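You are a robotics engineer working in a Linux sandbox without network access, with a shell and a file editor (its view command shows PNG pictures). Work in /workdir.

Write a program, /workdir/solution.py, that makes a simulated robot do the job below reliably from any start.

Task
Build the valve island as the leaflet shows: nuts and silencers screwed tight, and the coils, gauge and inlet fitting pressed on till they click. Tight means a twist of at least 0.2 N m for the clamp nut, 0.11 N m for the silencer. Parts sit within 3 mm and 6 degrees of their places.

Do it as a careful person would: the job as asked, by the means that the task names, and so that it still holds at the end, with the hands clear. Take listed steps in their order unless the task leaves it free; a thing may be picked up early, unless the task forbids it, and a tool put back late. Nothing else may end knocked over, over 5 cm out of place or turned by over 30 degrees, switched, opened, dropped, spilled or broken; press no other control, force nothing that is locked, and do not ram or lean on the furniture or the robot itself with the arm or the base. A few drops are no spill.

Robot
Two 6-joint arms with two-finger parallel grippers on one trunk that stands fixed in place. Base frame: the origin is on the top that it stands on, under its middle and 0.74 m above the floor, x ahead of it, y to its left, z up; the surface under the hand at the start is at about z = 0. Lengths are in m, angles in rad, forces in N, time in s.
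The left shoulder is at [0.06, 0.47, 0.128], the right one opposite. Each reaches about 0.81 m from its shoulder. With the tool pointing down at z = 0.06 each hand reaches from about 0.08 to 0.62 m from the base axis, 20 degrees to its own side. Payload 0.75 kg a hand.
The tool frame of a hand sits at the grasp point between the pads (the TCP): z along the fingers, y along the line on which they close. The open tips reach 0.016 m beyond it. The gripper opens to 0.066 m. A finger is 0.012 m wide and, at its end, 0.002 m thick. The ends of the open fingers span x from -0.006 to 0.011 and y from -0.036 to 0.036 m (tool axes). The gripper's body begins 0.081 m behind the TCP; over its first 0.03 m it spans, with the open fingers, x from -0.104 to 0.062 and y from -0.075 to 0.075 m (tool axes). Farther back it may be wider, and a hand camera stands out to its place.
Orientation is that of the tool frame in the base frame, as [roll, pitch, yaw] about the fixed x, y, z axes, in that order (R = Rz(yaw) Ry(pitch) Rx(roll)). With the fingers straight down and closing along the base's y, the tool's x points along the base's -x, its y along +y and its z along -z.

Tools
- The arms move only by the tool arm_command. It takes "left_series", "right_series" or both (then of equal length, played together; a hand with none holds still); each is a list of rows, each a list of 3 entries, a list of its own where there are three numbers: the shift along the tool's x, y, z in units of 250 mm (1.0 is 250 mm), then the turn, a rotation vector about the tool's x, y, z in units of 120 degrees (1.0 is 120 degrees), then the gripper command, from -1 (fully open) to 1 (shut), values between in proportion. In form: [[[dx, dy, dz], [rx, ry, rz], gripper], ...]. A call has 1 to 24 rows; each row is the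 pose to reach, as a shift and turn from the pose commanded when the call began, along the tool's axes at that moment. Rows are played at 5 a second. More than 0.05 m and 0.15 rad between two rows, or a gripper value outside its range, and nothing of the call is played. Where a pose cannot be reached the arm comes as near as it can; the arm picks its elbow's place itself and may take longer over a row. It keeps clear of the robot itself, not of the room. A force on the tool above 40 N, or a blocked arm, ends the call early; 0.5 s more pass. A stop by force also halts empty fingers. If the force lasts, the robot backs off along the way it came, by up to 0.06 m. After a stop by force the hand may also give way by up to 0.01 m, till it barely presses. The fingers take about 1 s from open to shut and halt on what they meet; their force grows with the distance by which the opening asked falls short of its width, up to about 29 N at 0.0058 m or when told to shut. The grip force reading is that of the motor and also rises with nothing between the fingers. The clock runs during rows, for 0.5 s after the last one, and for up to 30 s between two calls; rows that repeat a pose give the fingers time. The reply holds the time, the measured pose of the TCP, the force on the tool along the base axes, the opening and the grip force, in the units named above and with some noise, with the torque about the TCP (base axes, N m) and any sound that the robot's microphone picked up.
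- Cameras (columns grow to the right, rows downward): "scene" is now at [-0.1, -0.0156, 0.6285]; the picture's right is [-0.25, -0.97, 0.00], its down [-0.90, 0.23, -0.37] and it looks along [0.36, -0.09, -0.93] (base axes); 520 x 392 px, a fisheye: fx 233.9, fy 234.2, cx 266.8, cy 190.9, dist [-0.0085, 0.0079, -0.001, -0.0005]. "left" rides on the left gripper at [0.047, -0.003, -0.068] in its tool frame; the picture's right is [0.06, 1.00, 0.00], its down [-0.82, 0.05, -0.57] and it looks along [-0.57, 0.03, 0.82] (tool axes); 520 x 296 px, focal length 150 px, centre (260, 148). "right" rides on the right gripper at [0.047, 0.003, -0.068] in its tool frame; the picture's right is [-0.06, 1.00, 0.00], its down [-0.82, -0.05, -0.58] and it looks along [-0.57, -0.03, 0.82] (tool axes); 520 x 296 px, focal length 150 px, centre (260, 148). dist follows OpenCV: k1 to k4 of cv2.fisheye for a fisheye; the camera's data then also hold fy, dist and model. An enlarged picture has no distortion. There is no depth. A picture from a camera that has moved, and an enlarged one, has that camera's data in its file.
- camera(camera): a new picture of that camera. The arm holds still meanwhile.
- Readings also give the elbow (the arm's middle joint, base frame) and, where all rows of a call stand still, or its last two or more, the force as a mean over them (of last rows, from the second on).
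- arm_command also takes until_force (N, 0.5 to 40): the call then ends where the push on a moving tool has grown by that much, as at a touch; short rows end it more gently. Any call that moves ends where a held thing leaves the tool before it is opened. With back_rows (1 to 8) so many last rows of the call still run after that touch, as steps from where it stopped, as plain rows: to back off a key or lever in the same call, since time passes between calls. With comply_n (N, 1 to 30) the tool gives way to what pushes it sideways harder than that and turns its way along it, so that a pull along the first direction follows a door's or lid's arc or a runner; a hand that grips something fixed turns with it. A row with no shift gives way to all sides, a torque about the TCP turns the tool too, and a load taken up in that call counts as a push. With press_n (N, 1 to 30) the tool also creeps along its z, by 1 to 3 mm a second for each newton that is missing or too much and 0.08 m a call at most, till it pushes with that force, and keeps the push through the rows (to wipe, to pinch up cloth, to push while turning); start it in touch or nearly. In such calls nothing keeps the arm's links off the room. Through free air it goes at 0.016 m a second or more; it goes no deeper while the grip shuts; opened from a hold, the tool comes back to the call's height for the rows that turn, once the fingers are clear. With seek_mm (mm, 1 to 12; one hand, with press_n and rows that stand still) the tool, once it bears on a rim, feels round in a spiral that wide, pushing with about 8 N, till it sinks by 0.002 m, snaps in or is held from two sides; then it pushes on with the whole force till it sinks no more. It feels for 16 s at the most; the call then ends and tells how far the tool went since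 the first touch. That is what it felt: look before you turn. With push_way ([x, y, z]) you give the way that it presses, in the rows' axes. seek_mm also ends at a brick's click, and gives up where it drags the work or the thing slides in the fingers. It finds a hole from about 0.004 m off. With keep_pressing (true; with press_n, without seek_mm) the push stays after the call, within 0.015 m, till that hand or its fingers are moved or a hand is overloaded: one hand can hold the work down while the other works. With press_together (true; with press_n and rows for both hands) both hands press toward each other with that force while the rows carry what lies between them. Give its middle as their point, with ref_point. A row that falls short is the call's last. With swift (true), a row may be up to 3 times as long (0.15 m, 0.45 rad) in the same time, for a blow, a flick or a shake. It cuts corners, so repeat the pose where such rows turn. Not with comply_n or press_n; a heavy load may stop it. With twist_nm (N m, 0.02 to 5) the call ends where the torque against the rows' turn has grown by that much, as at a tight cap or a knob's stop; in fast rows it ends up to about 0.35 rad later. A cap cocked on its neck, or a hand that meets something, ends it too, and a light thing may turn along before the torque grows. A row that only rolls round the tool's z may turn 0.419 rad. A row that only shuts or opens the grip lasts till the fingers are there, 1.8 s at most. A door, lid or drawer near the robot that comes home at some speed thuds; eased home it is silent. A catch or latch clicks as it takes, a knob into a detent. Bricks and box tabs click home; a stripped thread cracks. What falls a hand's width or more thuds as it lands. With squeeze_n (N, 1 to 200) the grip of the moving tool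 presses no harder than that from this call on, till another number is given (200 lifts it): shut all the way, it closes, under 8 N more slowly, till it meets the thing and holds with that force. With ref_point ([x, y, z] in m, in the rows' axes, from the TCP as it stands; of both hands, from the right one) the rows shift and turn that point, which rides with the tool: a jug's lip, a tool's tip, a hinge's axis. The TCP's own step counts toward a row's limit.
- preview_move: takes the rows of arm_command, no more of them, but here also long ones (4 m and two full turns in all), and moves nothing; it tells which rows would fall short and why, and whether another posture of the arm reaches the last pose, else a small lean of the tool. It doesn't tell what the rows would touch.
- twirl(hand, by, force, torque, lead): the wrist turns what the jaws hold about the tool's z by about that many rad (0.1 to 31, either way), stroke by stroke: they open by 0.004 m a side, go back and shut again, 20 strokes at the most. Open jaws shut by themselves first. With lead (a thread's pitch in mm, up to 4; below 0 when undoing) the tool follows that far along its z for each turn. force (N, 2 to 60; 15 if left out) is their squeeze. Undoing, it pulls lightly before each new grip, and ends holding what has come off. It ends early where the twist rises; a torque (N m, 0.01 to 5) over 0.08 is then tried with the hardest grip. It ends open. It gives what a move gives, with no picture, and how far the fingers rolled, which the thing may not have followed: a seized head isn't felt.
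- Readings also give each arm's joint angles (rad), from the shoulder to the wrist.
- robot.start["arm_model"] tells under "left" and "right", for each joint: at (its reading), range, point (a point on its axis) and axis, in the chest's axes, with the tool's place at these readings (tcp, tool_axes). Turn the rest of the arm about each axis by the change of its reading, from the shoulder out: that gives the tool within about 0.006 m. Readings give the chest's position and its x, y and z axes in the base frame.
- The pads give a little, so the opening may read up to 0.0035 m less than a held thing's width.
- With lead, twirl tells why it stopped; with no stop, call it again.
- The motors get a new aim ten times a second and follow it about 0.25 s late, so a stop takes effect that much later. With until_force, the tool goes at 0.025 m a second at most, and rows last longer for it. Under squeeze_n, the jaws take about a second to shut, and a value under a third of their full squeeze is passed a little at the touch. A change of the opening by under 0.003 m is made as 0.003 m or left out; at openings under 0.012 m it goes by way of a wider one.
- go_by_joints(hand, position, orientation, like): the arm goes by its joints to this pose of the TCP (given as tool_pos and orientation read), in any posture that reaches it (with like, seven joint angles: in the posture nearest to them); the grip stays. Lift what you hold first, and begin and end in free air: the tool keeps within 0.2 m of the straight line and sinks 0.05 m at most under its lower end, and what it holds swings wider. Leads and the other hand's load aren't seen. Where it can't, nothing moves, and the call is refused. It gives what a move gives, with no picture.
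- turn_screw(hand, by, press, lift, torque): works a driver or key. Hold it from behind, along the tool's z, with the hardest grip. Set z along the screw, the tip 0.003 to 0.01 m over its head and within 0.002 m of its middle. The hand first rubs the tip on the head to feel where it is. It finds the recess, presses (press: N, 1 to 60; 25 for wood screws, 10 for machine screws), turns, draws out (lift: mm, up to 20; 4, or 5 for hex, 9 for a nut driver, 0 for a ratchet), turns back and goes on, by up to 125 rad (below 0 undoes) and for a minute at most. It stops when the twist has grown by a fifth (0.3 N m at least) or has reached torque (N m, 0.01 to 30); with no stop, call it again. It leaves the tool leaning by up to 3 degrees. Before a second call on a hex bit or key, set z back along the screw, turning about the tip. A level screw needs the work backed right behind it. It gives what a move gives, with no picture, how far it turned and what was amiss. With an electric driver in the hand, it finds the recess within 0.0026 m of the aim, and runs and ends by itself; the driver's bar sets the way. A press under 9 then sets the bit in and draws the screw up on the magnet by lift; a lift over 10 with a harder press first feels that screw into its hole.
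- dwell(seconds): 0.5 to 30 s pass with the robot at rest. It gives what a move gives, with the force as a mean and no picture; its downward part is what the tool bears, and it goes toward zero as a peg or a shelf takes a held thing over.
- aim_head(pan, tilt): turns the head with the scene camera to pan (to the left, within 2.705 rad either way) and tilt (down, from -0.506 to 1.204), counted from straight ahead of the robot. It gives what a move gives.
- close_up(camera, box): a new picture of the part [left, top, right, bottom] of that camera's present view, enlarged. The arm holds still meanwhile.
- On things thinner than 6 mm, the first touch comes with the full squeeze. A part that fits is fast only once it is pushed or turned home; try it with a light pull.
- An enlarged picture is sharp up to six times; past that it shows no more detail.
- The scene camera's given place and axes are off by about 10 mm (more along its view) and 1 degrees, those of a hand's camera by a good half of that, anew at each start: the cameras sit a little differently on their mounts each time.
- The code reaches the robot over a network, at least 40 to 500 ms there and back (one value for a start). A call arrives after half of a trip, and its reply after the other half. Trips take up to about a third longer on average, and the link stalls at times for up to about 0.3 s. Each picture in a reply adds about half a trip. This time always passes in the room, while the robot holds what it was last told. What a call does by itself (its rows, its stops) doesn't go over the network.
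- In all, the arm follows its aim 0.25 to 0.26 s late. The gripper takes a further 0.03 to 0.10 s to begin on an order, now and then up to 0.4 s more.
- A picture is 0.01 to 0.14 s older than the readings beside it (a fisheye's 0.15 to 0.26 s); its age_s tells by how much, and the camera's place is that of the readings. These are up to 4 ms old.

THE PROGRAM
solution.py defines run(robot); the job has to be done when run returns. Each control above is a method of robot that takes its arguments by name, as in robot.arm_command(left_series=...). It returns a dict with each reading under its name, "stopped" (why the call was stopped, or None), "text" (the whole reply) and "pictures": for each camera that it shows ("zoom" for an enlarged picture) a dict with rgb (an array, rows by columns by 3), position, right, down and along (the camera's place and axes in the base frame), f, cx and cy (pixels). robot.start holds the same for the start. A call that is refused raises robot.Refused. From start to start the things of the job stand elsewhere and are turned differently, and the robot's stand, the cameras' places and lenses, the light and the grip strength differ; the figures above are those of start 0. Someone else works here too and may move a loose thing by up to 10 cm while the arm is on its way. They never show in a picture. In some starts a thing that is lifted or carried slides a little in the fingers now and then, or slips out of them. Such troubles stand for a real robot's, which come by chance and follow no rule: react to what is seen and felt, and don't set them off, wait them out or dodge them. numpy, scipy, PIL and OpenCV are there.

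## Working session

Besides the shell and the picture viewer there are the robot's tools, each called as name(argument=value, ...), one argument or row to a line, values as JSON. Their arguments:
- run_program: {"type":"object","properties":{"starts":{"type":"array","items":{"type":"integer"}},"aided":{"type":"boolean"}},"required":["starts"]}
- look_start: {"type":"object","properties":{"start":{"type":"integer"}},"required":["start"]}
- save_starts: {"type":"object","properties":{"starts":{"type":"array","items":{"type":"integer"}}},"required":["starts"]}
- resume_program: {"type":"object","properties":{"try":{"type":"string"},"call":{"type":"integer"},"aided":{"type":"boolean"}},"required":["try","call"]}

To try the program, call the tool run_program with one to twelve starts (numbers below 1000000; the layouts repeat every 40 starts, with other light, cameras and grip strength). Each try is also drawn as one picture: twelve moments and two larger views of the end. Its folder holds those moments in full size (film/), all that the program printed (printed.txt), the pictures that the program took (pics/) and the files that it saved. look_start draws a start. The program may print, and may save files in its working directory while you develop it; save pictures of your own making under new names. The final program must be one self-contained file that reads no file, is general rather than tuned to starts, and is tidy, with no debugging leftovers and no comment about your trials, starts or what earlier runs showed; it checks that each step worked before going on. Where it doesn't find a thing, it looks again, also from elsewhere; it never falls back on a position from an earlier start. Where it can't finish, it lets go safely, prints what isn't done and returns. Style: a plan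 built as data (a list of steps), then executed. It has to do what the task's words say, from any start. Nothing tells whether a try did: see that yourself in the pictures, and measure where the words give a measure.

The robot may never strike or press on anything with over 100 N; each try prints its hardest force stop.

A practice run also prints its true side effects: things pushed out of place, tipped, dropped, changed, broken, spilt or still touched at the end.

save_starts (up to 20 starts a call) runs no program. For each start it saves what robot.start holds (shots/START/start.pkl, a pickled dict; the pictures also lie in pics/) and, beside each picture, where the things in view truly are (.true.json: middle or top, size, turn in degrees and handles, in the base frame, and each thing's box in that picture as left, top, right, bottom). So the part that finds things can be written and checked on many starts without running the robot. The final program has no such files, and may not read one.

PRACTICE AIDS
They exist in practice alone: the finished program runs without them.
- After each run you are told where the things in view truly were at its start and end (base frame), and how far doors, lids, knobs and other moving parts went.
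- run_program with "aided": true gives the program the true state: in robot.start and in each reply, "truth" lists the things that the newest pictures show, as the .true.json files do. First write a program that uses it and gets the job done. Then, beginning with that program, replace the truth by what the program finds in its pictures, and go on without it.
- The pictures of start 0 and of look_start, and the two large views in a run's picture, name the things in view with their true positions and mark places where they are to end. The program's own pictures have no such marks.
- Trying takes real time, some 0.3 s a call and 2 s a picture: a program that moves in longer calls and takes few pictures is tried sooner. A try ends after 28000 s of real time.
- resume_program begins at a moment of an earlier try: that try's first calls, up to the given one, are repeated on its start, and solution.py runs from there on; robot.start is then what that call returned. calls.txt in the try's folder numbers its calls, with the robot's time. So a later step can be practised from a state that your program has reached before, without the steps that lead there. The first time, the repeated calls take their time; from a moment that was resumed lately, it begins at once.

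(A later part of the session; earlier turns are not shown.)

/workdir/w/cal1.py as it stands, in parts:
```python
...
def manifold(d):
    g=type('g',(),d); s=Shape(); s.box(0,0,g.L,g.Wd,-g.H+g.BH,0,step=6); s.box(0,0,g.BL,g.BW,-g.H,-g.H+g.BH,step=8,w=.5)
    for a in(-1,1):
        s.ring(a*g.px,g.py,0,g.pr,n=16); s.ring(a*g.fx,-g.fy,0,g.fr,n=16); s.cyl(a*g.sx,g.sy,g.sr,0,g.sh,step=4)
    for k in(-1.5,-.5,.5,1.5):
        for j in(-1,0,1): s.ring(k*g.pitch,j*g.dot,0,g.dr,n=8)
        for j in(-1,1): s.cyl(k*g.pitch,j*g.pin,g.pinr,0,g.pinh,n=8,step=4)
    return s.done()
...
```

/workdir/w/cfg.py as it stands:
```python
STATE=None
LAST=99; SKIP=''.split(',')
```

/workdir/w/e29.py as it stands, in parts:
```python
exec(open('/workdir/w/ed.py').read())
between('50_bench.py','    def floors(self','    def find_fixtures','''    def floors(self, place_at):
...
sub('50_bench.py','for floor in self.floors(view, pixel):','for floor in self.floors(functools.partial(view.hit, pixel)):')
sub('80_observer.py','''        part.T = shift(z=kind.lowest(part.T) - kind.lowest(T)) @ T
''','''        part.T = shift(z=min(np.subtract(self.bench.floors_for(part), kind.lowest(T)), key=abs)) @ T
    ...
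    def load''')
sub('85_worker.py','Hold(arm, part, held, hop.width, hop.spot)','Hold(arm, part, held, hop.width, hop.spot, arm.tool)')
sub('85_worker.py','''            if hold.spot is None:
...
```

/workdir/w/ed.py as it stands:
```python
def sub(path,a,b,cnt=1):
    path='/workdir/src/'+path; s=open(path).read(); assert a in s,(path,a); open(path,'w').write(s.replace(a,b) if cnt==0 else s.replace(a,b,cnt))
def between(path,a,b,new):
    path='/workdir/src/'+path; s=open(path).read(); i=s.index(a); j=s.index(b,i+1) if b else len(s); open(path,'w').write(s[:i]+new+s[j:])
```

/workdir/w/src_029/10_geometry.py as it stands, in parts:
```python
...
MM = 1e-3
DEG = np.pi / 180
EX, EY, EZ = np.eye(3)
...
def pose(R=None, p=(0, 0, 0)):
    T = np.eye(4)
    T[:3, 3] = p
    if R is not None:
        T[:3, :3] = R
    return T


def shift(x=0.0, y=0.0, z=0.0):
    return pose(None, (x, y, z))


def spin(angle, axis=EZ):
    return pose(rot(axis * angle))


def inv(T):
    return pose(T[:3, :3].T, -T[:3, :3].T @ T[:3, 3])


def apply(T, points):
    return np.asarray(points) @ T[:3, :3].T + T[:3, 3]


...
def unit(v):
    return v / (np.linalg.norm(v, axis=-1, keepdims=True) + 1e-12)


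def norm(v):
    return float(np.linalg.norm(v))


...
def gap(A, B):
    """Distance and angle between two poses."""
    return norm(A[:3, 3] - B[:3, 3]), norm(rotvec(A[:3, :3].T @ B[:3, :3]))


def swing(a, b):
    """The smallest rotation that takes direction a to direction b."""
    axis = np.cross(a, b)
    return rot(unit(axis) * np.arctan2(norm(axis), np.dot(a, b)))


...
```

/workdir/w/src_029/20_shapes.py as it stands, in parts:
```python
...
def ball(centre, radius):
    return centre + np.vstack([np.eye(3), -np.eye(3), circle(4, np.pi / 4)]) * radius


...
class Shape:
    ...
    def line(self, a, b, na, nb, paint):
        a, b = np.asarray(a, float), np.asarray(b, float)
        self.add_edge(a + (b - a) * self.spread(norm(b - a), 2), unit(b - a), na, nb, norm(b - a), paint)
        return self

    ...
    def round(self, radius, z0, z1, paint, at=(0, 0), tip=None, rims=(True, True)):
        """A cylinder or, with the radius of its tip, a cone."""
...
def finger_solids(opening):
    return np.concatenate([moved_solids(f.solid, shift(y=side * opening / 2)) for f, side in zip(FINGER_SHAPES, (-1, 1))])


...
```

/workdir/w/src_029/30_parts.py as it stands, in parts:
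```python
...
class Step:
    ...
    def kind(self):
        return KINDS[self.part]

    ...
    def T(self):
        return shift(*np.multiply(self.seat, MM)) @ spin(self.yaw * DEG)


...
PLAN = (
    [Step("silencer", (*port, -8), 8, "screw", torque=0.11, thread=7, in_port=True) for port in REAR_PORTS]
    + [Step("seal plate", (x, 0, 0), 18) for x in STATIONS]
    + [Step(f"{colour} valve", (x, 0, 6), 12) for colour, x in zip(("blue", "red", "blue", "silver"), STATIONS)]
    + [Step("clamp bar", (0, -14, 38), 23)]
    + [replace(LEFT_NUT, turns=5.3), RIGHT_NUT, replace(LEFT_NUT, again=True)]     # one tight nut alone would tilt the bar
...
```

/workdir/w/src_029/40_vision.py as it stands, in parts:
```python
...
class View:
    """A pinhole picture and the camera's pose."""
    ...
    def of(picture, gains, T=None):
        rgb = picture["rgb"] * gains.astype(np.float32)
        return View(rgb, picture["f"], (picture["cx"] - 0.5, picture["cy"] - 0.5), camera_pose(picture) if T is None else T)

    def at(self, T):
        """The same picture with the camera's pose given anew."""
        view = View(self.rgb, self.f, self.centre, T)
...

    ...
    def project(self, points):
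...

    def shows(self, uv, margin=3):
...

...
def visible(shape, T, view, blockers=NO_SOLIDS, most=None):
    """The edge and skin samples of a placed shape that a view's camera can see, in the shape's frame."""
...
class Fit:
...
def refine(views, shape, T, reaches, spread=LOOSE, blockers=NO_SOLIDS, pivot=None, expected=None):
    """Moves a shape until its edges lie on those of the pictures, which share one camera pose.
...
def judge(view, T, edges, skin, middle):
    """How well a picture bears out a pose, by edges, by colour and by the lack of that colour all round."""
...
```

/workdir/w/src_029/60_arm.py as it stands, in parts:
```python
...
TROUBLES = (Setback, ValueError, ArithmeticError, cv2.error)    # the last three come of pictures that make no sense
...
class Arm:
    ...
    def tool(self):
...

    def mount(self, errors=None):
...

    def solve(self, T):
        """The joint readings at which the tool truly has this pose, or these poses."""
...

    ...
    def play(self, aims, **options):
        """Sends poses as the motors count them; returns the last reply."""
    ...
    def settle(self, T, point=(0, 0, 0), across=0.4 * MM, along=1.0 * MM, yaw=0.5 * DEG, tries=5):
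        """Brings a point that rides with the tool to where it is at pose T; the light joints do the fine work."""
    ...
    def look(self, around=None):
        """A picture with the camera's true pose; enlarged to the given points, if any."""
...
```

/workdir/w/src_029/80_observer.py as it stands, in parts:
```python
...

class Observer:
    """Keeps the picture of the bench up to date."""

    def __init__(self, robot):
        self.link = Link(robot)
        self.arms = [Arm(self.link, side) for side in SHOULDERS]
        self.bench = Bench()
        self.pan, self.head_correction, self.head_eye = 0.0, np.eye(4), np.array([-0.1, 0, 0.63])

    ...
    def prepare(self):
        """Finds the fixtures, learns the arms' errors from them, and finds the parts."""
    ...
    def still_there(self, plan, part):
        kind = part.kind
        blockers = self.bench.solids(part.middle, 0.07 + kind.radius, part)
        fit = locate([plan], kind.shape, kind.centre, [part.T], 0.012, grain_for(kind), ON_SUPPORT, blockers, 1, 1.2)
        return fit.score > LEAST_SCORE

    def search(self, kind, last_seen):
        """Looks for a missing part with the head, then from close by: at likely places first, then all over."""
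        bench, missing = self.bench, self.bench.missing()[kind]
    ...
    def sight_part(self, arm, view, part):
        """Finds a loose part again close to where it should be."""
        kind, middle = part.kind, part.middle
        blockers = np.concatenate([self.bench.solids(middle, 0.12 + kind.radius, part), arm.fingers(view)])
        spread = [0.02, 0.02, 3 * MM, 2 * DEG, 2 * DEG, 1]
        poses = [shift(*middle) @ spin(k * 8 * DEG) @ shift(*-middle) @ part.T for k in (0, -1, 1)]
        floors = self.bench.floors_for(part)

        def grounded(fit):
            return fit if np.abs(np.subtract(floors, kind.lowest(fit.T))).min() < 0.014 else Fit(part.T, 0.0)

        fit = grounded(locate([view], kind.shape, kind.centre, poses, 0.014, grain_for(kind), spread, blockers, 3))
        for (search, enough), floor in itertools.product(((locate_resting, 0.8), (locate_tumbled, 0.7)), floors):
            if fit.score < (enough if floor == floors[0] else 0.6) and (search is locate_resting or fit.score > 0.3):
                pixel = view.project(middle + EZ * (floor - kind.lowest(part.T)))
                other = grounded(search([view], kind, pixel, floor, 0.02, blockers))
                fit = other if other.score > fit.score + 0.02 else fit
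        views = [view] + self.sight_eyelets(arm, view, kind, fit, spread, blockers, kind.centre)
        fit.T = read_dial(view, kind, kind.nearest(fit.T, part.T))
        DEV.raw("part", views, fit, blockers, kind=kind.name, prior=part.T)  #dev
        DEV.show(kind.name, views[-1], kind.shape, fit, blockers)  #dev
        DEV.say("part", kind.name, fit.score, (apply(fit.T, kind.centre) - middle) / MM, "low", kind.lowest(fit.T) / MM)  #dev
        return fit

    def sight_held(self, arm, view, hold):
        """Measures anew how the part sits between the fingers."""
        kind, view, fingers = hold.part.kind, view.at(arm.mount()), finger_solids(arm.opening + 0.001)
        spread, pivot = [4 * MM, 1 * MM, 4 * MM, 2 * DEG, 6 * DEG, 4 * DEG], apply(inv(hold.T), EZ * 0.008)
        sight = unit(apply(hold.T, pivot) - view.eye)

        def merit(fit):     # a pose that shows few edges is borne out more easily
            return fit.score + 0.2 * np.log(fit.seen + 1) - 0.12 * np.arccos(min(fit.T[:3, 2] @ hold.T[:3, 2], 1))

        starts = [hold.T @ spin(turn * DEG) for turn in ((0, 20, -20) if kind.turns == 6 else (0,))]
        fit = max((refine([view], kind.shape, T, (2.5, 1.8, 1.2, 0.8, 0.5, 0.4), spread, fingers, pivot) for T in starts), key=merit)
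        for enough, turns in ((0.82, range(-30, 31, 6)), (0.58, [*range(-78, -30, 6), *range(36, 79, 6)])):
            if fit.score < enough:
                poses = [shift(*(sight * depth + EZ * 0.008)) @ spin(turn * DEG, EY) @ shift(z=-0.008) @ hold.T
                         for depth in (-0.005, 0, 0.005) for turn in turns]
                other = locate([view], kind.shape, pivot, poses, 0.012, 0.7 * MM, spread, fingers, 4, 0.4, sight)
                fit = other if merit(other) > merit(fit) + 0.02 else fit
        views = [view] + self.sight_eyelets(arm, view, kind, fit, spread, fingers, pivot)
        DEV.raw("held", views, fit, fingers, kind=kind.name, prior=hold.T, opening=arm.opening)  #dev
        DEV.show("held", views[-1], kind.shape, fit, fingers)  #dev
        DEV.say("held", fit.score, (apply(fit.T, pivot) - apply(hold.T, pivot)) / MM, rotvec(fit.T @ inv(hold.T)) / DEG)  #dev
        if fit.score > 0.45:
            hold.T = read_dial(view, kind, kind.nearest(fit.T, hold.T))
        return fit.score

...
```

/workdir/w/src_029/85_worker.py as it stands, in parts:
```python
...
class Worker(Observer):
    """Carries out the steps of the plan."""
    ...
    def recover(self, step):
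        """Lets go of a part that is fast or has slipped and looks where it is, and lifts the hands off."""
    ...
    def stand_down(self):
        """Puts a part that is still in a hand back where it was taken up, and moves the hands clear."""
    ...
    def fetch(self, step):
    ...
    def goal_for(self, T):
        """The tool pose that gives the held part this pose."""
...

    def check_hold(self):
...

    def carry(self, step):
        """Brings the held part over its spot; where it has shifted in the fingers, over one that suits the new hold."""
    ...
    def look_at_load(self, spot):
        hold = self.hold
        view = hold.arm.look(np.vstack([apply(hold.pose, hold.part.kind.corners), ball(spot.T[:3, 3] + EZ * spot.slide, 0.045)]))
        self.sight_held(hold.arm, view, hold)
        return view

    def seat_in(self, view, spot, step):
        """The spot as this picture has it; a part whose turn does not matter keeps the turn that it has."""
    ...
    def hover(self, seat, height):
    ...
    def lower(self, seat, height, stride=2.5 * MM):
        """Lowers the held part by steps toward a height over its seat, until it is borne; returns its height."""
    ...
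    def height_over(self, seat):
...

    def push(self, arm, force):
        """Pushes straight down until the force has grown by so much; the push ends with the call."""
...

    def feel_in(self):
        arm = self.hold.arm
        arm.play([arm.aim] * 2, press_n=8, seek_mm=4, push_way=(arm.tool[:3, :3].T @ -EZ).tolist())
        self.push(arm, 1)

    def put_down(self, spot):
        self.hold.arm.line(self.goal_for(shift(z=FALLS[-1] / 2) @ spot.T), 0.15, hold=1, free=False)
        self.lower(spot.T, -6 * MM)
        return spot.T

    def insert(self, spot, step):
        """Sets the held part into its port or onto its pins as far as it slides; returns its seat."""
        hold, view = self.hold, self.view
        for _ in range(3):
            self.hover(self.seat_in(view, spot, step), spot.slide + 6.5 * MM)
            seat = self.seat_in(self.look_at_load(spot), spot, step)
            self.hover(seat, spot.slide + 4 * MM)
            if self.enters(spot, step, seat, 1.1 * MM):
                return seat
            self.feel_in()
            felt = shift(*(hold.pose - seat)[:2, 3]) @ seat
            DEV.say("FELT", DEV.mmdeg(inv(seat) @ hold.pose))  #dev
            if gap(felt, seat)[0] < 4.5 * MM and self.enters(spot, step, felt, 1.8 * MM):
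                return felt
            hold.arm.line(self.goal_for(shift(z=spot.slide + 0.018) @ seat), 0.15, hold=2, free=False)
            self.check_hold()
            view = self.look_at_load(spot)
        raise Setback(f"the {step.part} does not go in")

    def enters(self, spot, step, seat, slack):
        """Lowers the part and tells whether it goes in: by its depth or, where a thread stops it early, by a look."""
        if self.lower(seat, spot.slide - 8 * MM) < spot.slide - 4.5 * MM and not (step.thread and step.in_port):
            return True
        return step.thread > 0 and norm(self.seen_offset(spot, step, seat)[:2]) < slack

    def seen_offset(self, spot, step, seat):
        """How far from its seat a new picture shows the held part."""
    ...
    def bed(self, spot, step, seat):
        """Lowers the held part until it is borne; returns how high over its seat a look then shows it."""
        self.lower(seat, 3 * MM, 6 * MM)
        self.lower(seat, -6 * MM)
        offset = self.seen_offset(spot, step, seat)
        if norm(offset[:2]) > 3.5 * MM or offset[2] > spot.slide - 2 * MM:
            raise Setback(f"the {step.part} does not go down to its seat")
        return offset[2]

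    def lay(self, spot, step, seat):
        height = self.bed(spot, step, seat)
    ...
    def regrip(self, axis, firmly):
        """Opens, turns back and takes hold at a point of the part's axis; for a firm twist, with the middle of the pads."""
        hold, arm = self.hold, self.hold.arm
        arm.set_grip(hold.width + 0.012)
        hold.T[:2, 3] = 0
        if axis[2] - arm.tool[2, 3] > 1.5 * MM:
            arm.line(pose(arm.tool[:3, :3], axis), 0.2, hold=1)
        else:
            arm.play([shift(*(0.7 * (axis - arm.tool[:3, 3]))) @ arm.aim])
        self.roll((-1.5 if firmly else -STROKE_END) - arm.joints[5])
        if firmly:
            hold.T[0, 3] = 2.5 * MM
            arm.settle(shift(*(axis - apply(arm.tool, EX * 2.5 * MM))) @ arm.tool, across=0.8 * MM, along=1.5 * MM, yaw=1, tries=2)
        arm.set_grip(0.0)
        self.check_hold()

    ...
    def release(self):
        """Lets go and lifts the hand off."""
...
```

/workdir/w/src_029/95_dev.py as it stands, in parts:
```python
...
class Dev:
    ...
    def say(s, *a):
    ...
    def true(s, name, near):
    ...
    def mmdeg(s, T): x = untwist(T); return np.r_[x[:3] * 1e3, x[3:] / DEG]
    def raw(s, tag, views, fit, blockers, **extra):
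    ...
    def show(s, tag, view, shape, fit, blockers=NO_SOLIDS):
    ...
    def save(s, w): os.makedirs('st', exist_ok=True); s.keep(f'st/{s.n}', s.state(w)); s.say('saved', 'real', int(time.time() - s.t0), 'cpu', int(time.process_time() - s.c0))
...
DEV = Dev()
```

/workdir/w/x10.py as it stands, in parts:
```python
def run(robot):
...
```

```bash
cd /workdir; cat w/ed.py; cat w/x10.py; cat > w/e30.py <<'E'
exec(open('/workdir/w/ed.py').read())
sub('80_observer.py','''        views = [view] + self.sight_eyelets(arm, view, kind, fit, spread, blockers, kind.centre)
        fit.T = read_dial''','''        if kind.eyelets and fit.score > 0.4:
            fit.T = self.sight_eyelets(arm, view, kind, slid(fit.T), spread, blockers, kind.centre)
        views = [view]  #dev
        fit.T = read_dial''')
sub('80_observer.py','''        views = [view] + self.sight_eyelets(arm, view, kind, fit, spread, fingers, pivot)
''','''        if kind.eyelets and fit.score > 0.4:
            fit.T = self.sight_eyelets(arm, view, kind, slid(fit.T), spread, fingers, pivot)
        views = [view]  #dev
''')
between('80_observer.py','''        return fit.score

    @staticmethod
    def sight_eyelets''',None,'''
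    def sight_tipped(self, arm, view, hold):
        """Measures how far a long part that is borne at one end has tipped between the pads."""
        pads = shift(PAD_MIDDLE, 0, apply(hold.T, hold.part.kind.centre)[2])
        guesses = [pads @ spin(turn * DEG, EY) @ inv(pads) @ hold.T for turn in np.linspace(-9, 9, 13)]
        hold.T = self.sight_eyelets(arm, view.at(arm.mount()), hold.part.kind, guesses, [0.7 * MM, MM, 0.7 * MM, 2 * DEG, 1.5 * DEG, 2 * DEG],
                                    finger_solids(arm.opening + 0.001), apply(inv(hold.T), pads[:3, 3]))

    @staticmethod
    def sight_eyelets(arm, view, kind, guesses, spread, blockers, pivot):
        """The pose of a long part that enlarged pictures of its holes bear out best; the middle guess is the likeliest."""
        likeliest, wide = guesses[len(guesses) // 2], View.of(arm.lens, np.ones(3), view.T)
        holes, to_base = apply(likeliest, np.array(kind.eyelets)), arm.tool @ arm.mount() @ inv(view.T)
        zooms = [arm.look(apply(to_base, ball(hole, 0.025))).at(view.T) for hole in holes if wide.shows(wide.project(hole), -5)]

        def borne_out(T):
            checks = [judge(zoom, T, *visible(kind.shape, T, zoom, blockers), apply(T, pivot)) for zoom in zooms or [view]]
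            return sum(check.edges * check.seen for check in checks) * (0.88 + 0.12 * (norm(apply(T, kind.eyelets[0]) - holes[0]) < 3 * MM))

        poses = [refine([view] + zooms, kind.shape, T, (2.6, 2, 1.4, 0.9, 0.6), spread, blockers, pivot).T for T in guesses]
        DEV.say("eyelet", np.round([borne_out(T) for T in poses]), DEV.mmdeg(inv(likeliest) @ max(poses, key=borne_out)))  #dev
        DEV.raw("eyelet", [view] + zooms, Fit(max(poses, key=borne_out), 1), blockers, prior=likeliest)  #dev
        DEV.show("eyelet", (zooms or [view])[-1], kind.shape, Fit(max(poses, key=borne_out), 1), blockers)  #dev
        return max(poses, key=borne_out)
''')
sub('80_observer.py','''class Observer:''','''def slid(T):
    """Poses along the length of a part."""
    return [T @ shift(x) for x in np.linspace(-0.014, 0.014, 9)]


class Observer:''')
sub('85_worker.py','''        self.sight_held(hold.arm, view, hold)
''','''        on_studs = hold.part.kind.eyelets and self.height_over(spot.T) < spot.slide + 2 * MM
        (self.sight_tipped if on_studs else self.sight_held)(hold.arm, view, hold)
''')
sub('85_worker.py','''            if self.enters(spot, step, seat, 1.1 * MM):
                return seat
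            self.feel_in()
            felt = shift(*(hold.pose - seat)[:2, 3]) @ seat
            DEV.say("FELT", DEV.mmdeg(inv(seat) @ hold.pose))  #dev
            if gap(felt, seat)[0] < 4.5 * MM and self.enters(spot, step, felt, 1.8 * MM):
                return felt
            hold.arm.line''','''            found = (self.sway_on if step.kind.eyelets else self.feel_in)(spot, step, seat)
            if found is not None:
                return found
            hold.arm.line''')
between('85_worker.py','''    def feel_in(self):''','''    def put_down''','')
sub('85_worker.py','''    def enters(self''','''    def feel_in(self, spot, step, seat):
        """Lowers the part and, if it is borne too early, feels round for the way in; returns its seat if it is in."""
        hold, arm = self.hold, self.hold.arm
        if self.enters(spot, step, seat, 1.1 * MM):
            return seat
        arm.play([arm.aim] * 2, press_n=8, seek_mm=4, push_way=(arm.tool[:3, :3].T @ -EZ).tolist())
        self.push(arm, 1)
        felt = shift(*(hold.pose - seat)[:2, 3]) @ seat
        DEV.say("FELT", DEV.mmdeg(inv(seat) @ hold.pose))  #dev
        return felt if gap(felt, seat)[0] < 4.5 * MM and self.enters(spot, step, felt, 1.8 * MM) else None

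    def sway_on(self, spot, step, seat):
        """Brings a long part a little way down over both studs; returns its seat if it got there.

        The part tips in the fingers where one end is borne, so each end that is not yet on sways until it drops.
        """
        hold, holes = self.hold, np.array(step.kind.eyelets)

        def heights():
            return (apply(hold.pose, holes) - apply(seat, holes))[:, 2]

        for sway in (1.2 * MM, 1.8 * MM, 2.6 * MM, 3.5 * MM):
            high, goals = heights() > spot.slide - 2 * MM, []
            for k, rise in enumerate(np.linspace(np.minimum(heights(), spot.slide + MM), spot.slide - 5 * MM, 17)):
                swayed = sway * (k < 16) * np.array([0.7 * np.sin(k * 2.0) * high.all(), np.cos(k * 2.0), 0])
                ends = apply(seat, holes + np.outer(high, swayed)) + np.outer(rise, EZ)
                R = swing(seat[:3, 0], unit(ends[1] - ends[0])) @ seat[:3, :3]
                goals.append(self.goal_for(pose(R, ends.mean(0) - R @ step.kind.centre)))
            hold.arm.run(list(hold.arm.solve(np.array(goals))), 0.1, hold=2, free=False)
            self.check_hold()
            DEV.say("swayed", high, DEV.mmdeg(inv(seat) @ hold.pose), hold.arm.force)  #dev
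            self.look_at_load(spot)
            DEV.say("ends", (heights() - spot.slide) / MM, DEV.mmdeg(inv(seat) @ hold.pose), DEV.true("bar", seat[:3, 3]))  #dev
            if heights().max() < spot.slide - 2 * MM:
                return seat
        return None

    def enters(self''')
sub('85_worker.py','''        offset = self.seen_offset(spot, step, seat)
        if norm(offset[:2]) > 3.5 * MM or offset[2] > spot.slide - 2 * MM:
''','''        offset = self.seen_offset(spot, step, seat)
        tipped = step.kind.eyelets and offset[2] > 6 * MM
        if tipped:      # it would jam if it were lifted like that
            self.sway_on(spot, step, seat)
        if tipped or norm(offset[:2]) > 3.5 * MM or offset[2] > spot.slide - 2 * MM:
''')
sub('85_worker.py','''            hold.T[0, 3] = 2.5 * MM
            arm.settle(shift(*(axis - apply(arm.tool, EX * 2.5 * MM)))''','''            hold.T[0, 3] = PAD_MIDDLE
            arm.settle(shift(*(axis - apply(arm.tool, EX * PAD_MIDDLE)))''')
E
python3 w/e30.py; grep -n "FINGERTIPS =" src/*.py; grep -n "def swing" -A8 src/10_geometry.py; grep -n "def apply" -A4 src/10_geometry.py
```

```text
def sub(path,a,b,cnt=1):
    path='/workdir/src/'+path; s=open(path).read(); assert a in s,(path,a); open(path,'w').write(s.replace(a,b) if cnt==0 else s.replace(a,b,cnt))
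def between(path,a,b,new):
    path='/workdir/src/'+path; s=open(path).read(); i=s.index(a); j=s.index(b,i+1) if b else len(s); open(path,'w').write(s[:i]+new+s[j:])
def run(robot):
  try:
    w=Worker(robot); w.prepare(); DEV.save(w)
    if any(p.kind.name=="silencer" and p.middle[1]<-.45 and p.middle[0]<.25 for p in w.bench.loose):
        global MOST_TRIES; MOST_TRIES=8
        for k in (0,1): DEV.say("STEP",k); DEV.say(w.install(PLAN[k])); DEV.save(w)
    for name in ("clamp bar","silencer","inlet fitting","red valve","gauge","clamp nut","coil","clamp bar"):
        step=next(s for s in PLAN if s.part==name); P=[p for p in w.bench.loose if p.kind is step.kind]
        if not P: continue
        p=min(P,key=lambda p:min(norm((p.middle-s)[:2]) for s in SHOULDERS.values()))
        for k in range(2):
          try:
            m=p.middle; t=time.process_time(); r=w.drag(p,step); DEV.say("DRAG",name,r,m/MM,p.middle/MM,'cpu',time.process_time()-t)
            if not r: break
            if norm(p.middle-m)<.02: continue
            arm=min(w.arms,key=lambda a:a.tool[2,3]); arm.grip=FULL_OPENING; arm.line(shift(z=.03)@arm.tool); s=w.sight_loose(arm,p,step); DEV.say("AFTER",s is not None,(p.middle-m)/MM,DEV.true(name,p.middle)); break
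          except TROUBLES as e: DEV.say("SETBACK",e if isinstance(e,Setback) else traceback.format_exc()); w.recover(step); break
    w.stand_down()
  except Exception: DEV.say("CRASH",traceback.format_exc())
src/70_planning.py:8:FINGERTIPS = np.array([3.7, 0, 15.6]) * MM
79:def swing(a, b):
80-    """The smallest rotation that takes direction a to direction b."""
81-    axis = np.cross(a, b)
82-    return rot(unit(axis) * np.arctan2(norm(axis), np.dot(a, b)))
83-
84-
85-def pointing_down(yaw, lean=0.0):
86-    """Tool axes with the fingers down, leaning forward along the yaw by the given angle."""
87-    return rot(EZ * yaw) @ rot(-EY * lean) @ np.diag([-1.0, 1.0, -1.0])
50:def apply(T, points):
51-    return np.asarray(points) @ T[:3, :3].T + T[:3, 3]
52-
53-
54-def twist(x):
```

```bash
cd /workdir; cat src/70_planning.py
```

```text
# ---------------------------------------------------------------- choosing holds and ways

LOOK_HEIGHT, TRAVEL_HEIGHT = 0.06, 0.12
REGRASP_COST = 6.0
DRAG_LENGTH, DRAG_OPENING = 0.04, 0.006
FINGERTIPS = np.array([3.7, 0, 15.6]) * MM
MOST_SLANT = {"lay": 38 * DEG, "press": 12 * DEG, "screw": 5 * DEG, None: np.pi}
HAND_CAMERA = pose(np.c_[EY, (-0.82, 0, -0.57), (-0.57, 0, 0.82)], (0.047, 0, -0.068))
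TO_CAMERA = unit(HAND_CAMERA[:3, 3] - EZ * 0.012)       # from between the fingertips
LANDMARKS = cuboid(np.linspace(-0.155, 0.155, 17), (-0.034, 0, 0.034), (0,))
FALLS = np.array([3, 9, 16]) * MM       # how far a part that sits badly in the hand may be let fall
FOOT_STEPS = ((0.112, 0.06), (0.1, 0.09), (0.08, 0.12), (0.06, 0.15), (0.03, 0.3))    # radius and height round a shoulder
HAND_POINTS = np.vstack([hand_corners(0.05), cuboid((-25, 28), (-50, -25, 0, 25, 50), (-78, -104)) * MM])


class Grasps:
    """All tool poses, in the frame of a part, in which the hand can hold it."""

    def __init__(self, kind):
        rows = []
        for point, axis, width, depth, cost, slants in kind.holds:
            zero = -EZ if abs(axis[2]) < 0.5 else EX
            for y, angle in itertools.product((axis, -axis), slants):
                z = rot(axis * angle) @ zero
                R = np.c_[np.cross(y, z), y, z]
                T = pose(R, point - R @ (0.003 * (z[2] > -0.99), 0, depth))
                if distance_to(PALM_SOLIDS, apply(inv(T), kind.corners)).min() > 0.005:
                    rows.append((T, width, cost))
        self.T, self.width, self.cost = (np.array(column) for column in zip(*rows))

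    def turned(self, U):
        other = copy.copy(self)
        other.T = U @ self.T
        return other

    def plus(self, hold):
        """These grasps and the present hold, which comes once for each fall."""
        other = copy.copy(self)
        other.T = np.concatenate([self.T, [inv(hold.T) @ shift(z=-fall) for fall in FALLS]])
        other.width, other.cost = np.r_[self.width, [hold.width] * len(FALLS)], np.r_[self.cost, (FALLS / FALLS[0] - 1) ** 2]
        return other

    @property
    def slant(self):
        return np.arccos(np.clip(-self.T[:, 2, 2], -1, 1))


GRASPS = {kind: Grasps(kind) for kind in KINDS.values()}


@dataclass(eq=False)
class Spot:
    """A pose for a part, on the bench or, where it slides into place, on the manifold."""
    T: np.ndarray
    slide: float = 0.0
    final: bool = False
    landmarks: np.ndarray = None    # points of the manifold by which a camera finds it


@dataclass
class Hop:
    """One pick and place."""
    arm: Arm
    grasp: np.ndarray
    width: float
    spot: Spot
    cost: float


@dataclass
class Hold:
    """A part in a hand, with its pose in the tool's frame and the spot that it is bound for."""
    arm: Arm
    part: Part
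    T: np.ndarray
    width: float
    spot: Spot
    origin: np.ndarray      # the tool's pose when it took hold

    @property
    def load(self):
        return apply(self.T, self.part.kind.corners)

    @property
    def pose(self):
        return self.arm.tool @ self.T

    @property
    def kept(self):
        return abs(self.arm.opening - self.width) < 4.5 * MM


class Surroundings:
    """What a hand must keep clear of."""

    def __init__(self, bench, without=None):
        self.bench, self.without = bench, without
        self.cloud = bench.cloud(without)
        self.tree = cKDTree(self.cloud)
        self.solids = np.concatenate([moved_solids(s.solid, T) for s, T in bench.members(without)])
        self.tall = np.concatenate([bench.leaflet.solid, ROBOT.solid])

    def finger_room(self, T, opening):
        """How much room the fingers have; their tips may come close to what is under them."""
        tips = apply(T, hand_corners(opening)[np.r_[0:4, 12:16]])
        if min(tips[:, 2].min(), distance_to(self.solids, tips).min()) < 0:
            return -1.0
        near = self.cloud[self.tree.query_ball_point(apply(T, (0, 0, -0.03)), 0.085)]
        local = apply(inv(shift(z=2.5 * MM) @ T), near)
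        return distance_to(finger_solids(opening), local).min() if len(near) else 1.0

    def palm_room(self, T):
        near = self.cloud[self.tree.query_ball_point(apply(T, (0, 0, -0.13)), 0.14)]
        lowest = apply(T, hand_corners(0)[24:])[:, 2].min()
        return min(lowest, distance_to(PALM_SOLIDS, apply(inv(T), near)).min() if len(near) else 1.0)

    def arm_room(self, arm, T):
        _, _, elbow, wrist = forward(arm.shoulder, inverse(arm.shoulder, T), True)
        return distance_to(self.tall, np.linspace(wrist, elbow, 6)).min() - 0.04

    def crowding(self, arm, T, opening, lenient=False):
        """The cost of coming down to a pose with the fingers open so far."""
        own = own_room(np.array([forward(arm.shoulder, arm.solve(shift(z=z) @ T)) for z in (0, LOOK_HEIGHT / 2)])).min()
        if not own > -0.015:
            return np.inf
        fingers = self.finger_room(T, min(opening, FULL_OPENING))
        if fingers < (0.3 if lenient else 1) * MM:
            return np.inf
        body = min(self.palm_room(T), self.palm_room(shift(z=LOOK_HEIGHT) @ T), self.arm_room(arm, T))
        if body < (0 if lenient else 0.004) or own < 0.03 and not arm.may_descend(T, LOOK_HEIGHT, opening):
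            return np.inf
        return 4 * ramp(own, 0.03, -0.008) + 1.5 * ramp(body, 0.015, 0.004) + 1.0 * ramp(fingers, 0.004, 0.001)

    def widest(self, T, width, margins):
        """The widest opening, of those with these margins (mm) to either side, for which there is room."""
        openings = [min(width + 2 * margin * MM, FULL_OPENING) for margin in margins]
        return next((o for o in openings if self.finger_room(T, o) > 2.5 * MM), openings[-1])

    def free_poses(self, kind):
        """Poses in which a part may be put down for a new hold; the first spots suit both arms."""
        flat = cKDTree(self.cloud[self.cloud[:, 2] < 0.2, :2])
        grid = cuboid(np.arange(0.09, 0.52, 0.01), np.arange(-0.36, 0.37, 0.01), (0,))
        far = np.max([np.linalg.norm((grid - shoulder)[:, :2], axis=1) for shoulder in SHOULDERS.values()], 0)
        merit, spots = np.minimum(flat.query(grid[:, :2])[0], kind.radius + 0.04) - 0.03 * far, []
        for limit in (0.56, 0.56, 0.58, 0.58, 0.6, 0.63, 1, 1, 1):
            at = grid[(merit - (far > limit)).argmax()]
            merit[np.linalg.norm(grid - at, axis=1) < 0.05] = -1
            for down, yaw in itertools.product(kind.rests[:3], np.arange(12) * 30 * DEG):
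                T = kind.resting(down, yaw, at)
                if flat.query(apply(T, kind.cloud[::5])[:, :2])[0].min() > 0.012:
                    spots.append(T)
        return spots


def own_room(T):
    """How far a hand at these poses stays from the robot's own feet and trunk."""
    points = HAND_POINTS @ T[..., :3, :3].swapaxes(-1, -2) + T[..., None, :3, 3]
    radius = np.hypot(points[..., 0] - SHOULDERS["left"][0], np.abs(points[..., 1]) - SHOULDERS["left"][1])
    feet = np.min([np.maximum(radius - width, points[..., 2] - top) for width, top in FOOT_STEPS], 0)
    trunk = np.hypot(points[..., 0] - np.minimum(0.028 - 0.39 * points[..., 2], 0.01), points[..., 1]) - 0.037
    return np.minimum(feet, trunk).min(-1)


def blindness(T, spot):
    """For tool poses at a spot on the manifold, how poor the camera's view of that place is."""
    local = np.einsum("nji,nmj->nmi", T[:, :3, :3], spot.landmarks - EZ * spot.slide - T[:, None, :3, 3])
    x, y, z = np.moveaxis(apply(inv(HAND_CAMERA), local), -1, 0)
    in_sight = (np.abs(x) < 1.6 * z) & (y > -0.95 * z) & (y < 0.33 * np.abs(x) - 0.15 * z)
    share = np.average(in_sight, 1, 1 / (0.04 + np.linalg.norm(spot.landmarks - spot.T[:3, 3], axis=1)) ** 2)
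    slope = np.arccos(np.clip(T[:, 2, :3] @ TO_CAMERA, -1, 1))
    return 4 * ramp(slope, 0.55, 1.4) + 2.5 * ramp(share, 0.5, 0.1)


def reach_costs(arms, grasps, spot, finish=None):
    """For each arm and grasp, how awkward it is to hold the part at a spot, apart from the things around it."""
    T = spot.T @ grasps.T
    lean, roll = np.arccos(np.clip(-T[:, 2, 2], -1, 1)), np.abs(T[:, 2, 1])
    lowest = (T[:, 2, :3] @ hand_corners(0).T).min(1) + T[:, 2, 3] - roll * grasps.width / 2
    use = (lean < 62 * DEG) & (roll < 0.3) & (lowest > 0) & (grasps.slant <= MOST_SLANT[finish])
    T, lean, roll, costs = T[use], lean[use], roll[use], np.full((len(arms), len(use)), np.inf, np.float32)
    plain = 1.2 * lean ** 2 + 0.6 * lean + 3 * roll + grasps.cost[use] / 2 + (blindness(T, spot) if spot.slide else 0)
    for row, arm in zip(costs, arms):
        row[use] = arm.effort(np.array([T, shift(z=spot.slide + 0.04) @ T])).max(0) + plain
        if finish == "screw":
            row[use] += 0.4 * np.abs(np.nan_to_num(arm.solve(T)[:, 5]) + 2)
    return costs.ravel()


class Routes:
    """The cheapest ways on to a seat for each hold; of the spots the first are seats, the rest way stations."""

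    def __init__(self, costs, seats):
        self.useful = np.flatnonzero(np.isfinite(costs).any(0))
        self.seats, table = seats, costs[:, self.useful].T.copy()
        self.levels = [(table[:, :seats].min(1), table[:, :seats].argmin(1), None)]
        stations = table[:, seats:]
        for _ in range(3 if stations.size else 0):
            onward = stations + self.levels[-1][0][:, None]
            via = stations + onward.min(0) + REGRASP_COST
            self.levels.append((via.min(1), seats + via.argmin(1), onward.argmin(0)))
        self.to_go = np.full(costs.shape[1], np.inf)
        self.to_go[self.useful] = np.min([level[0] for level in self.levels], 0)

    def chain(self, hold):
        """The (spot, hold) pairs at which the part is put down and taken up again on the way."""
        row, pairs = np.searchsorted(self.useful, hold), []
        depth = np.argmin([level[0][row] for level in self.levels])
        for _, spots, next_rows in self.levels[depth::-1]:
            spot = spots[row]
            pairs.append((spot, self.useful[row]))
            if next_rows is not None:
                row = next_rows[spot - self.seats]
                pairs.append((spot, self.useful[row]))
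        return pairs


def grasps_for(part, hold):
    """The part's grasps, with those of a round part turned to suit the way it lies or is held."""
    roll = 0.0
    if part.kind.shape.rolls and hold is not None:
        closing, fingers = inv(hold.T)[:2, 1:3].T
        roll = np.arctan2(closing[1], closing[0]) + np.pi * (closing[0] * fingers[1] < closing[1] * fingers[0])
    elif part.kind.shape.rolls and abs(part.T[2, 2]) < 0.98:
        roll = np.arctan2(part.T[2, 0], -part.T[2, 1])
    grasps = GRASPS[part.kind].turned(spin(roll))
    return (grasps if hold is None else grasps.plus(hold)), roll


def plan_hop(arms, bench, part, step, banned=(), earlier=None, hold=None):
    """The first pick and place on the best way that takes a part, which may be in a hand already, to its seat."""
    (grasps, roll), around, seat = grasps_for(part, hold), Surroundings(bench, part), bench.manifold @ step.T
    count, here, landmarks = len(grasps.T), Spot(part.T), apply(bench.manifold, LANDMARKS)
    spots = [Spot(seat @ S, step.slide * MM, True, landmarks) for S in part.kind.symmetries]
    seats, costs = len(spots), np.array([reach_costs(arms, grasps, spot, step.finish) for spot in spots])
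    picks, checked, favoured = reach_costs(arms, grasps, here), set(), np.zeros(len(arms) * count, bool)
    if earlier is not None:
        alike = np.einsum("nij,ij->n", grasps.T[:, :3, :3], earlier.grasp[:3, :3]) > 2.9
        favoured = np.concatenate([alike & (arm is earlier.arm) for arm in arms])
        picks += 2.5 * ~favoured
    if hold is not None:
        present = (arms.index(hold.arm) + 1) * count - 1 - np.arange(len(FALLS))
        picks[:], picks[present] = np.inf, 0
        checked.update((None, column) for column in present)

    def surcharge(index, column):
        """What obstacles and earlier mishaps add to the cost of a hold at a spot; it is charged once."""
        if (index, column) in checked:
            return 0.0
        checked.add((index, column))
        arm, k = arms[column // count], column % count
        T = (here if index is None else spots[index]).T @ grasps.T[k]
        opening = grasps.width[k] + (3 if index is not None and index < seats else 6) * MM
        return 5 * times_refused(banned, arm, T) + around.crowding(arm, T, opening, index is None and favoured[column])

    routes, direct = Routes(costs, seats), not part.fast
    while True:
        column = (picks + routes.to_go).argmin()
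        total = picks[column] + routes.to_go[column]
        if direct and total > REGRASP_COST:
            stations = [Spot(T @ spin(-roll)) for T in around.free_poses(part.kind)]
            stations += [Spot(seat @ spin(k * 15 * DEG), step.slide * MM, False, landmarks) for k in range(24 * step.in_port)]
            spots, direct = spots + stations, False
            costs = np.vstack([costs] + [reach_costs(arms, grasps, s) + 1.5 * (s.slide == 0) for s in stations])
            routes = Routes(costs, seats)
        elif not np.isfinite(total):
            raise Setback(f"no hand can bring the {part.kind.name} to its place")
        elif (None, column) not in checked:
            picks[column] += surcharge(None, column)
        else:
            chain = routes.chain(column)
            extras = [surcharge(*pair) for pair in chain]
            if sum(extras) < 0.3:
                arm, k = divmod(column, count)
                DEV.say("hop", part.kind.name, arms[arm].side, "cost", total, "legs", len(chain) // 2 + 1, "slant", grasps.slant[k] / DEG, "checked", len(checked), DEV.mmdeg(part.T), "->", DEV.mmdeg(spots[chain[0][0]].T))  #dev
                return Hop(arms[arm], grasps.T[k], grasps.width[k], spots[chain[0][0]], total)
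            for pair, extra in zip(chain, extras):
                costs[pair] += extra
            routes = Routes(costs, seats)


def touch_poses(part):
    """Tool poses with the fingertips on top of a part, over its middle or toward its ends, and their costs."""
    body, poses, costs = apply(part.T, part.kind.cloud), [], []
    spread = (body - part.middle) * (1, 1, 0)
    length = np.linalg.eigh(spread.T @ spread)[1][:, -1]
    for share, yaw, lean in itertools.product((0, 0.55, -0.55), np.arange(24) * 15 * DEG, (0, 0.3, -0.3, 0.6, -0.6, 0.85, -0.85)):
        offset, R = length * share * (spread @ length).max(), pointing_down(yaw, lean)
        top = np.r_[(part.middle + offset)[:2], body[np.linalg.norm(spread - offset, axis=1) < 5 * MM, 2].max(initial=0) + MM]
        poses.append(pose(R, top - R @ (FINGERTIPS - EX * 5.2 * MM * np.sign(np.round(R[2, 0], 3)))))
        costs.append(4 * abs(share) + lean ** 2)
    return np.array(poses), np.array(costs)


def plan_drag(arms, bench, part, banned):
    """An arm, a pose with its fingertips on top of a part, and a way along which they drag it into the open."""
    around, all_things, body = Surroundings(bench, part), Surroundings(bench), apply(part.T, part.kind.cloud[::3])
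    (poses, plain), options = touch_poses(part), []
    for way in DRAG_LENGTH * circle(24):
        room = [around.tree.query(body + way * share)[0].min() for share in (0, 0.15, 0.4, 0.7, 1)]
        ends = shift(*way) @ poses
        for arm in arms if min(room) > min(room[0], 4 * MM) - MM else []:
            costs = plain + 4 * ramp(room[-1], 0.035, 0) + 4 * ramp(own_room(ends), 0.06, 0)
            costs += arm.effort(np.array([poses, shift(z=LOOK_HEIGHT) @ poses, ends])).max(0)
            options += [(costs[k], arm, k, way) for k in np.flatnonzero(np.isfinite(costs))]

    @functools.cache
    def surcharge(arm, k):
        return all_things.crowding(arm, poses[k], DRAG_OPENING) + 5 * times_refused(banned, arm, poses[k])

    best, choice = np.inf, None
    for cost, arm, k, way in sorted(options, key=lambda option: option[0]):
        if cost < best and cost + surcharge(arm, k) < best - 0.5:
            total = cost + surcharge(arm, k) + around.crowding(arm, shift(*way) @ poses[k], DRAG_OPENING)
            if total < best:
                best, choice = total, (arm, poses[k], way)
    DEV.say("drag", part.kind.name, best, choice and (choice[0].side, DEV.mmdeg(choice[1]), choice[2] / MM))  #dev
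    return choice


def times_refused(banned, arm, T):
    return sum(who is arm and norm((T - U)[:3, 3]) < 0.02 and gap(T, U)[1] < 20 * DEG for who, U in banned)


def safe_way(arm, bench, goal, load):
    """Joint readings that lead up, across and down to a pose; load holds points that ride with the tool."""
    points = np.vstack([hand_corners(FULL_OPENING), load])

    def raised(T):
        T = shift(z=max(0.0, TRAVEL_HEIGHT - apply(T, points)[:, 2].min())) @ T
        for _ in range(25):
            outward = unit((T[:3, 3] - arm.shoulder) * (1, 1, 0))
            if np.isnan(arm.solve(T)).any() or arm.solve(T)[2] < 0.45:
                T = pose(rot(np.cross(outward, EZ) * 3 * DEG) @ T[:3, :3], T[:3, 3] + EZ * MM)
            elif distance_to(bench.leaflet.solid, apply(T, points)).min() < 0.012:
                T = shift(*(0.01 * EZ - 0.012 * outward)) @ T
            else:
                break
        return T

    start = arm.tool
    if norm((start - goal)[:2, 3]) < 0.015 and gap(start, goal)[1] < 12 * DEG:
        return arm.straight(start, goal)
    up, down = raised(start), raised(goal)
    a, b = arm.solve(up), arm.solve(down)
    count = int(max(np.abs(b - a).max() / 0.3, gap(up, down)[0] / 0.085)) + 1
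    across = [arm.solve(raised(arm.tool_at(a + (b - a) * k / count))) for k in range(1, count + 1)]
    if np.isnan(across).any():
        raise Setback(f"there is no way there for the {arm.side} arm")
    return arm.straight(start, up) + across + (arm.straight(down, goal) if gap(down, goal)[0] > MM else [])
```

```bash
cd /workdir; python3 - <<'E'
exec(open('/workdir/w/ed.py').read())
sub('70_planning.py','FINGERTIPS = np.array([3.7, 0, 15.6]) * MM\n','FINGERTIPS, PAD_MIDDLE = np.array([3.7, 0, 15.6]) * MM, 2.5 * MM\n')
E
cat > w/x12.py <<'E'
def run(robot):
  try:
    w=Worker(robot); w.prepare(); DEV.save(w); step=PLAN[10]; rng=np.random.default_rng(int(w.bench.manifold[0,3]*1e6))
    for trial in range(12):
      try:
        if w.hold is None: w.fetch(step)
        hold=w.hold; spot=w.carry(step)
        if not spot.final: w.put_down(spot); w.release(); hold.part.T=spot.T; continue
        w.hover(w.seat_in(w.view,spot,step),spot.slide+6.5*MM)
        seat=w.seat_in(w.look_at_load(spot),spot,step); e=rng.normal(size=3)*(.7*MM,.7*MM,.35*DEG)*(trial%2)
        off=seat@shift(e[0],e[1])@spin(e[2]); w.hover(off,spot.slide+4*MM); DEV.say("TRIAL",trial,e/(MM,MM,DEG))
        r=w.sway_on(spot,step,off)
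        if r is not None:
            w.lower(off,spot.slide-11*MM); w.look_at_load(spot); DEV.say("OUTCOME",DEV.mmdeg(inv(seat)@hold.pose),DEV.true("bar",seat[:3,3]))
        else: DEV.say("OUTCOME none")
        hold.arm.line(w.goal_for(shift(z=spot.slide+.018)@seat),.15,hold=2,free=False); w.check_hold(); hold.spot=spot
      except TROUBLES as e: DEV.say("SETBACK",e if isinstance(e,Setback) else traceback.format_exc()); w.recover(step)
    w.stand_down()
  except Exception: DEV.say("CRASH",traceback.format_exc())
E
./b.sh; ./build.sh dev w/cfg.py w/x12.py
```

```text
2845 solution.py
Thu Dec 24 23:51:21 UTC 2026
2825 solution.py
```

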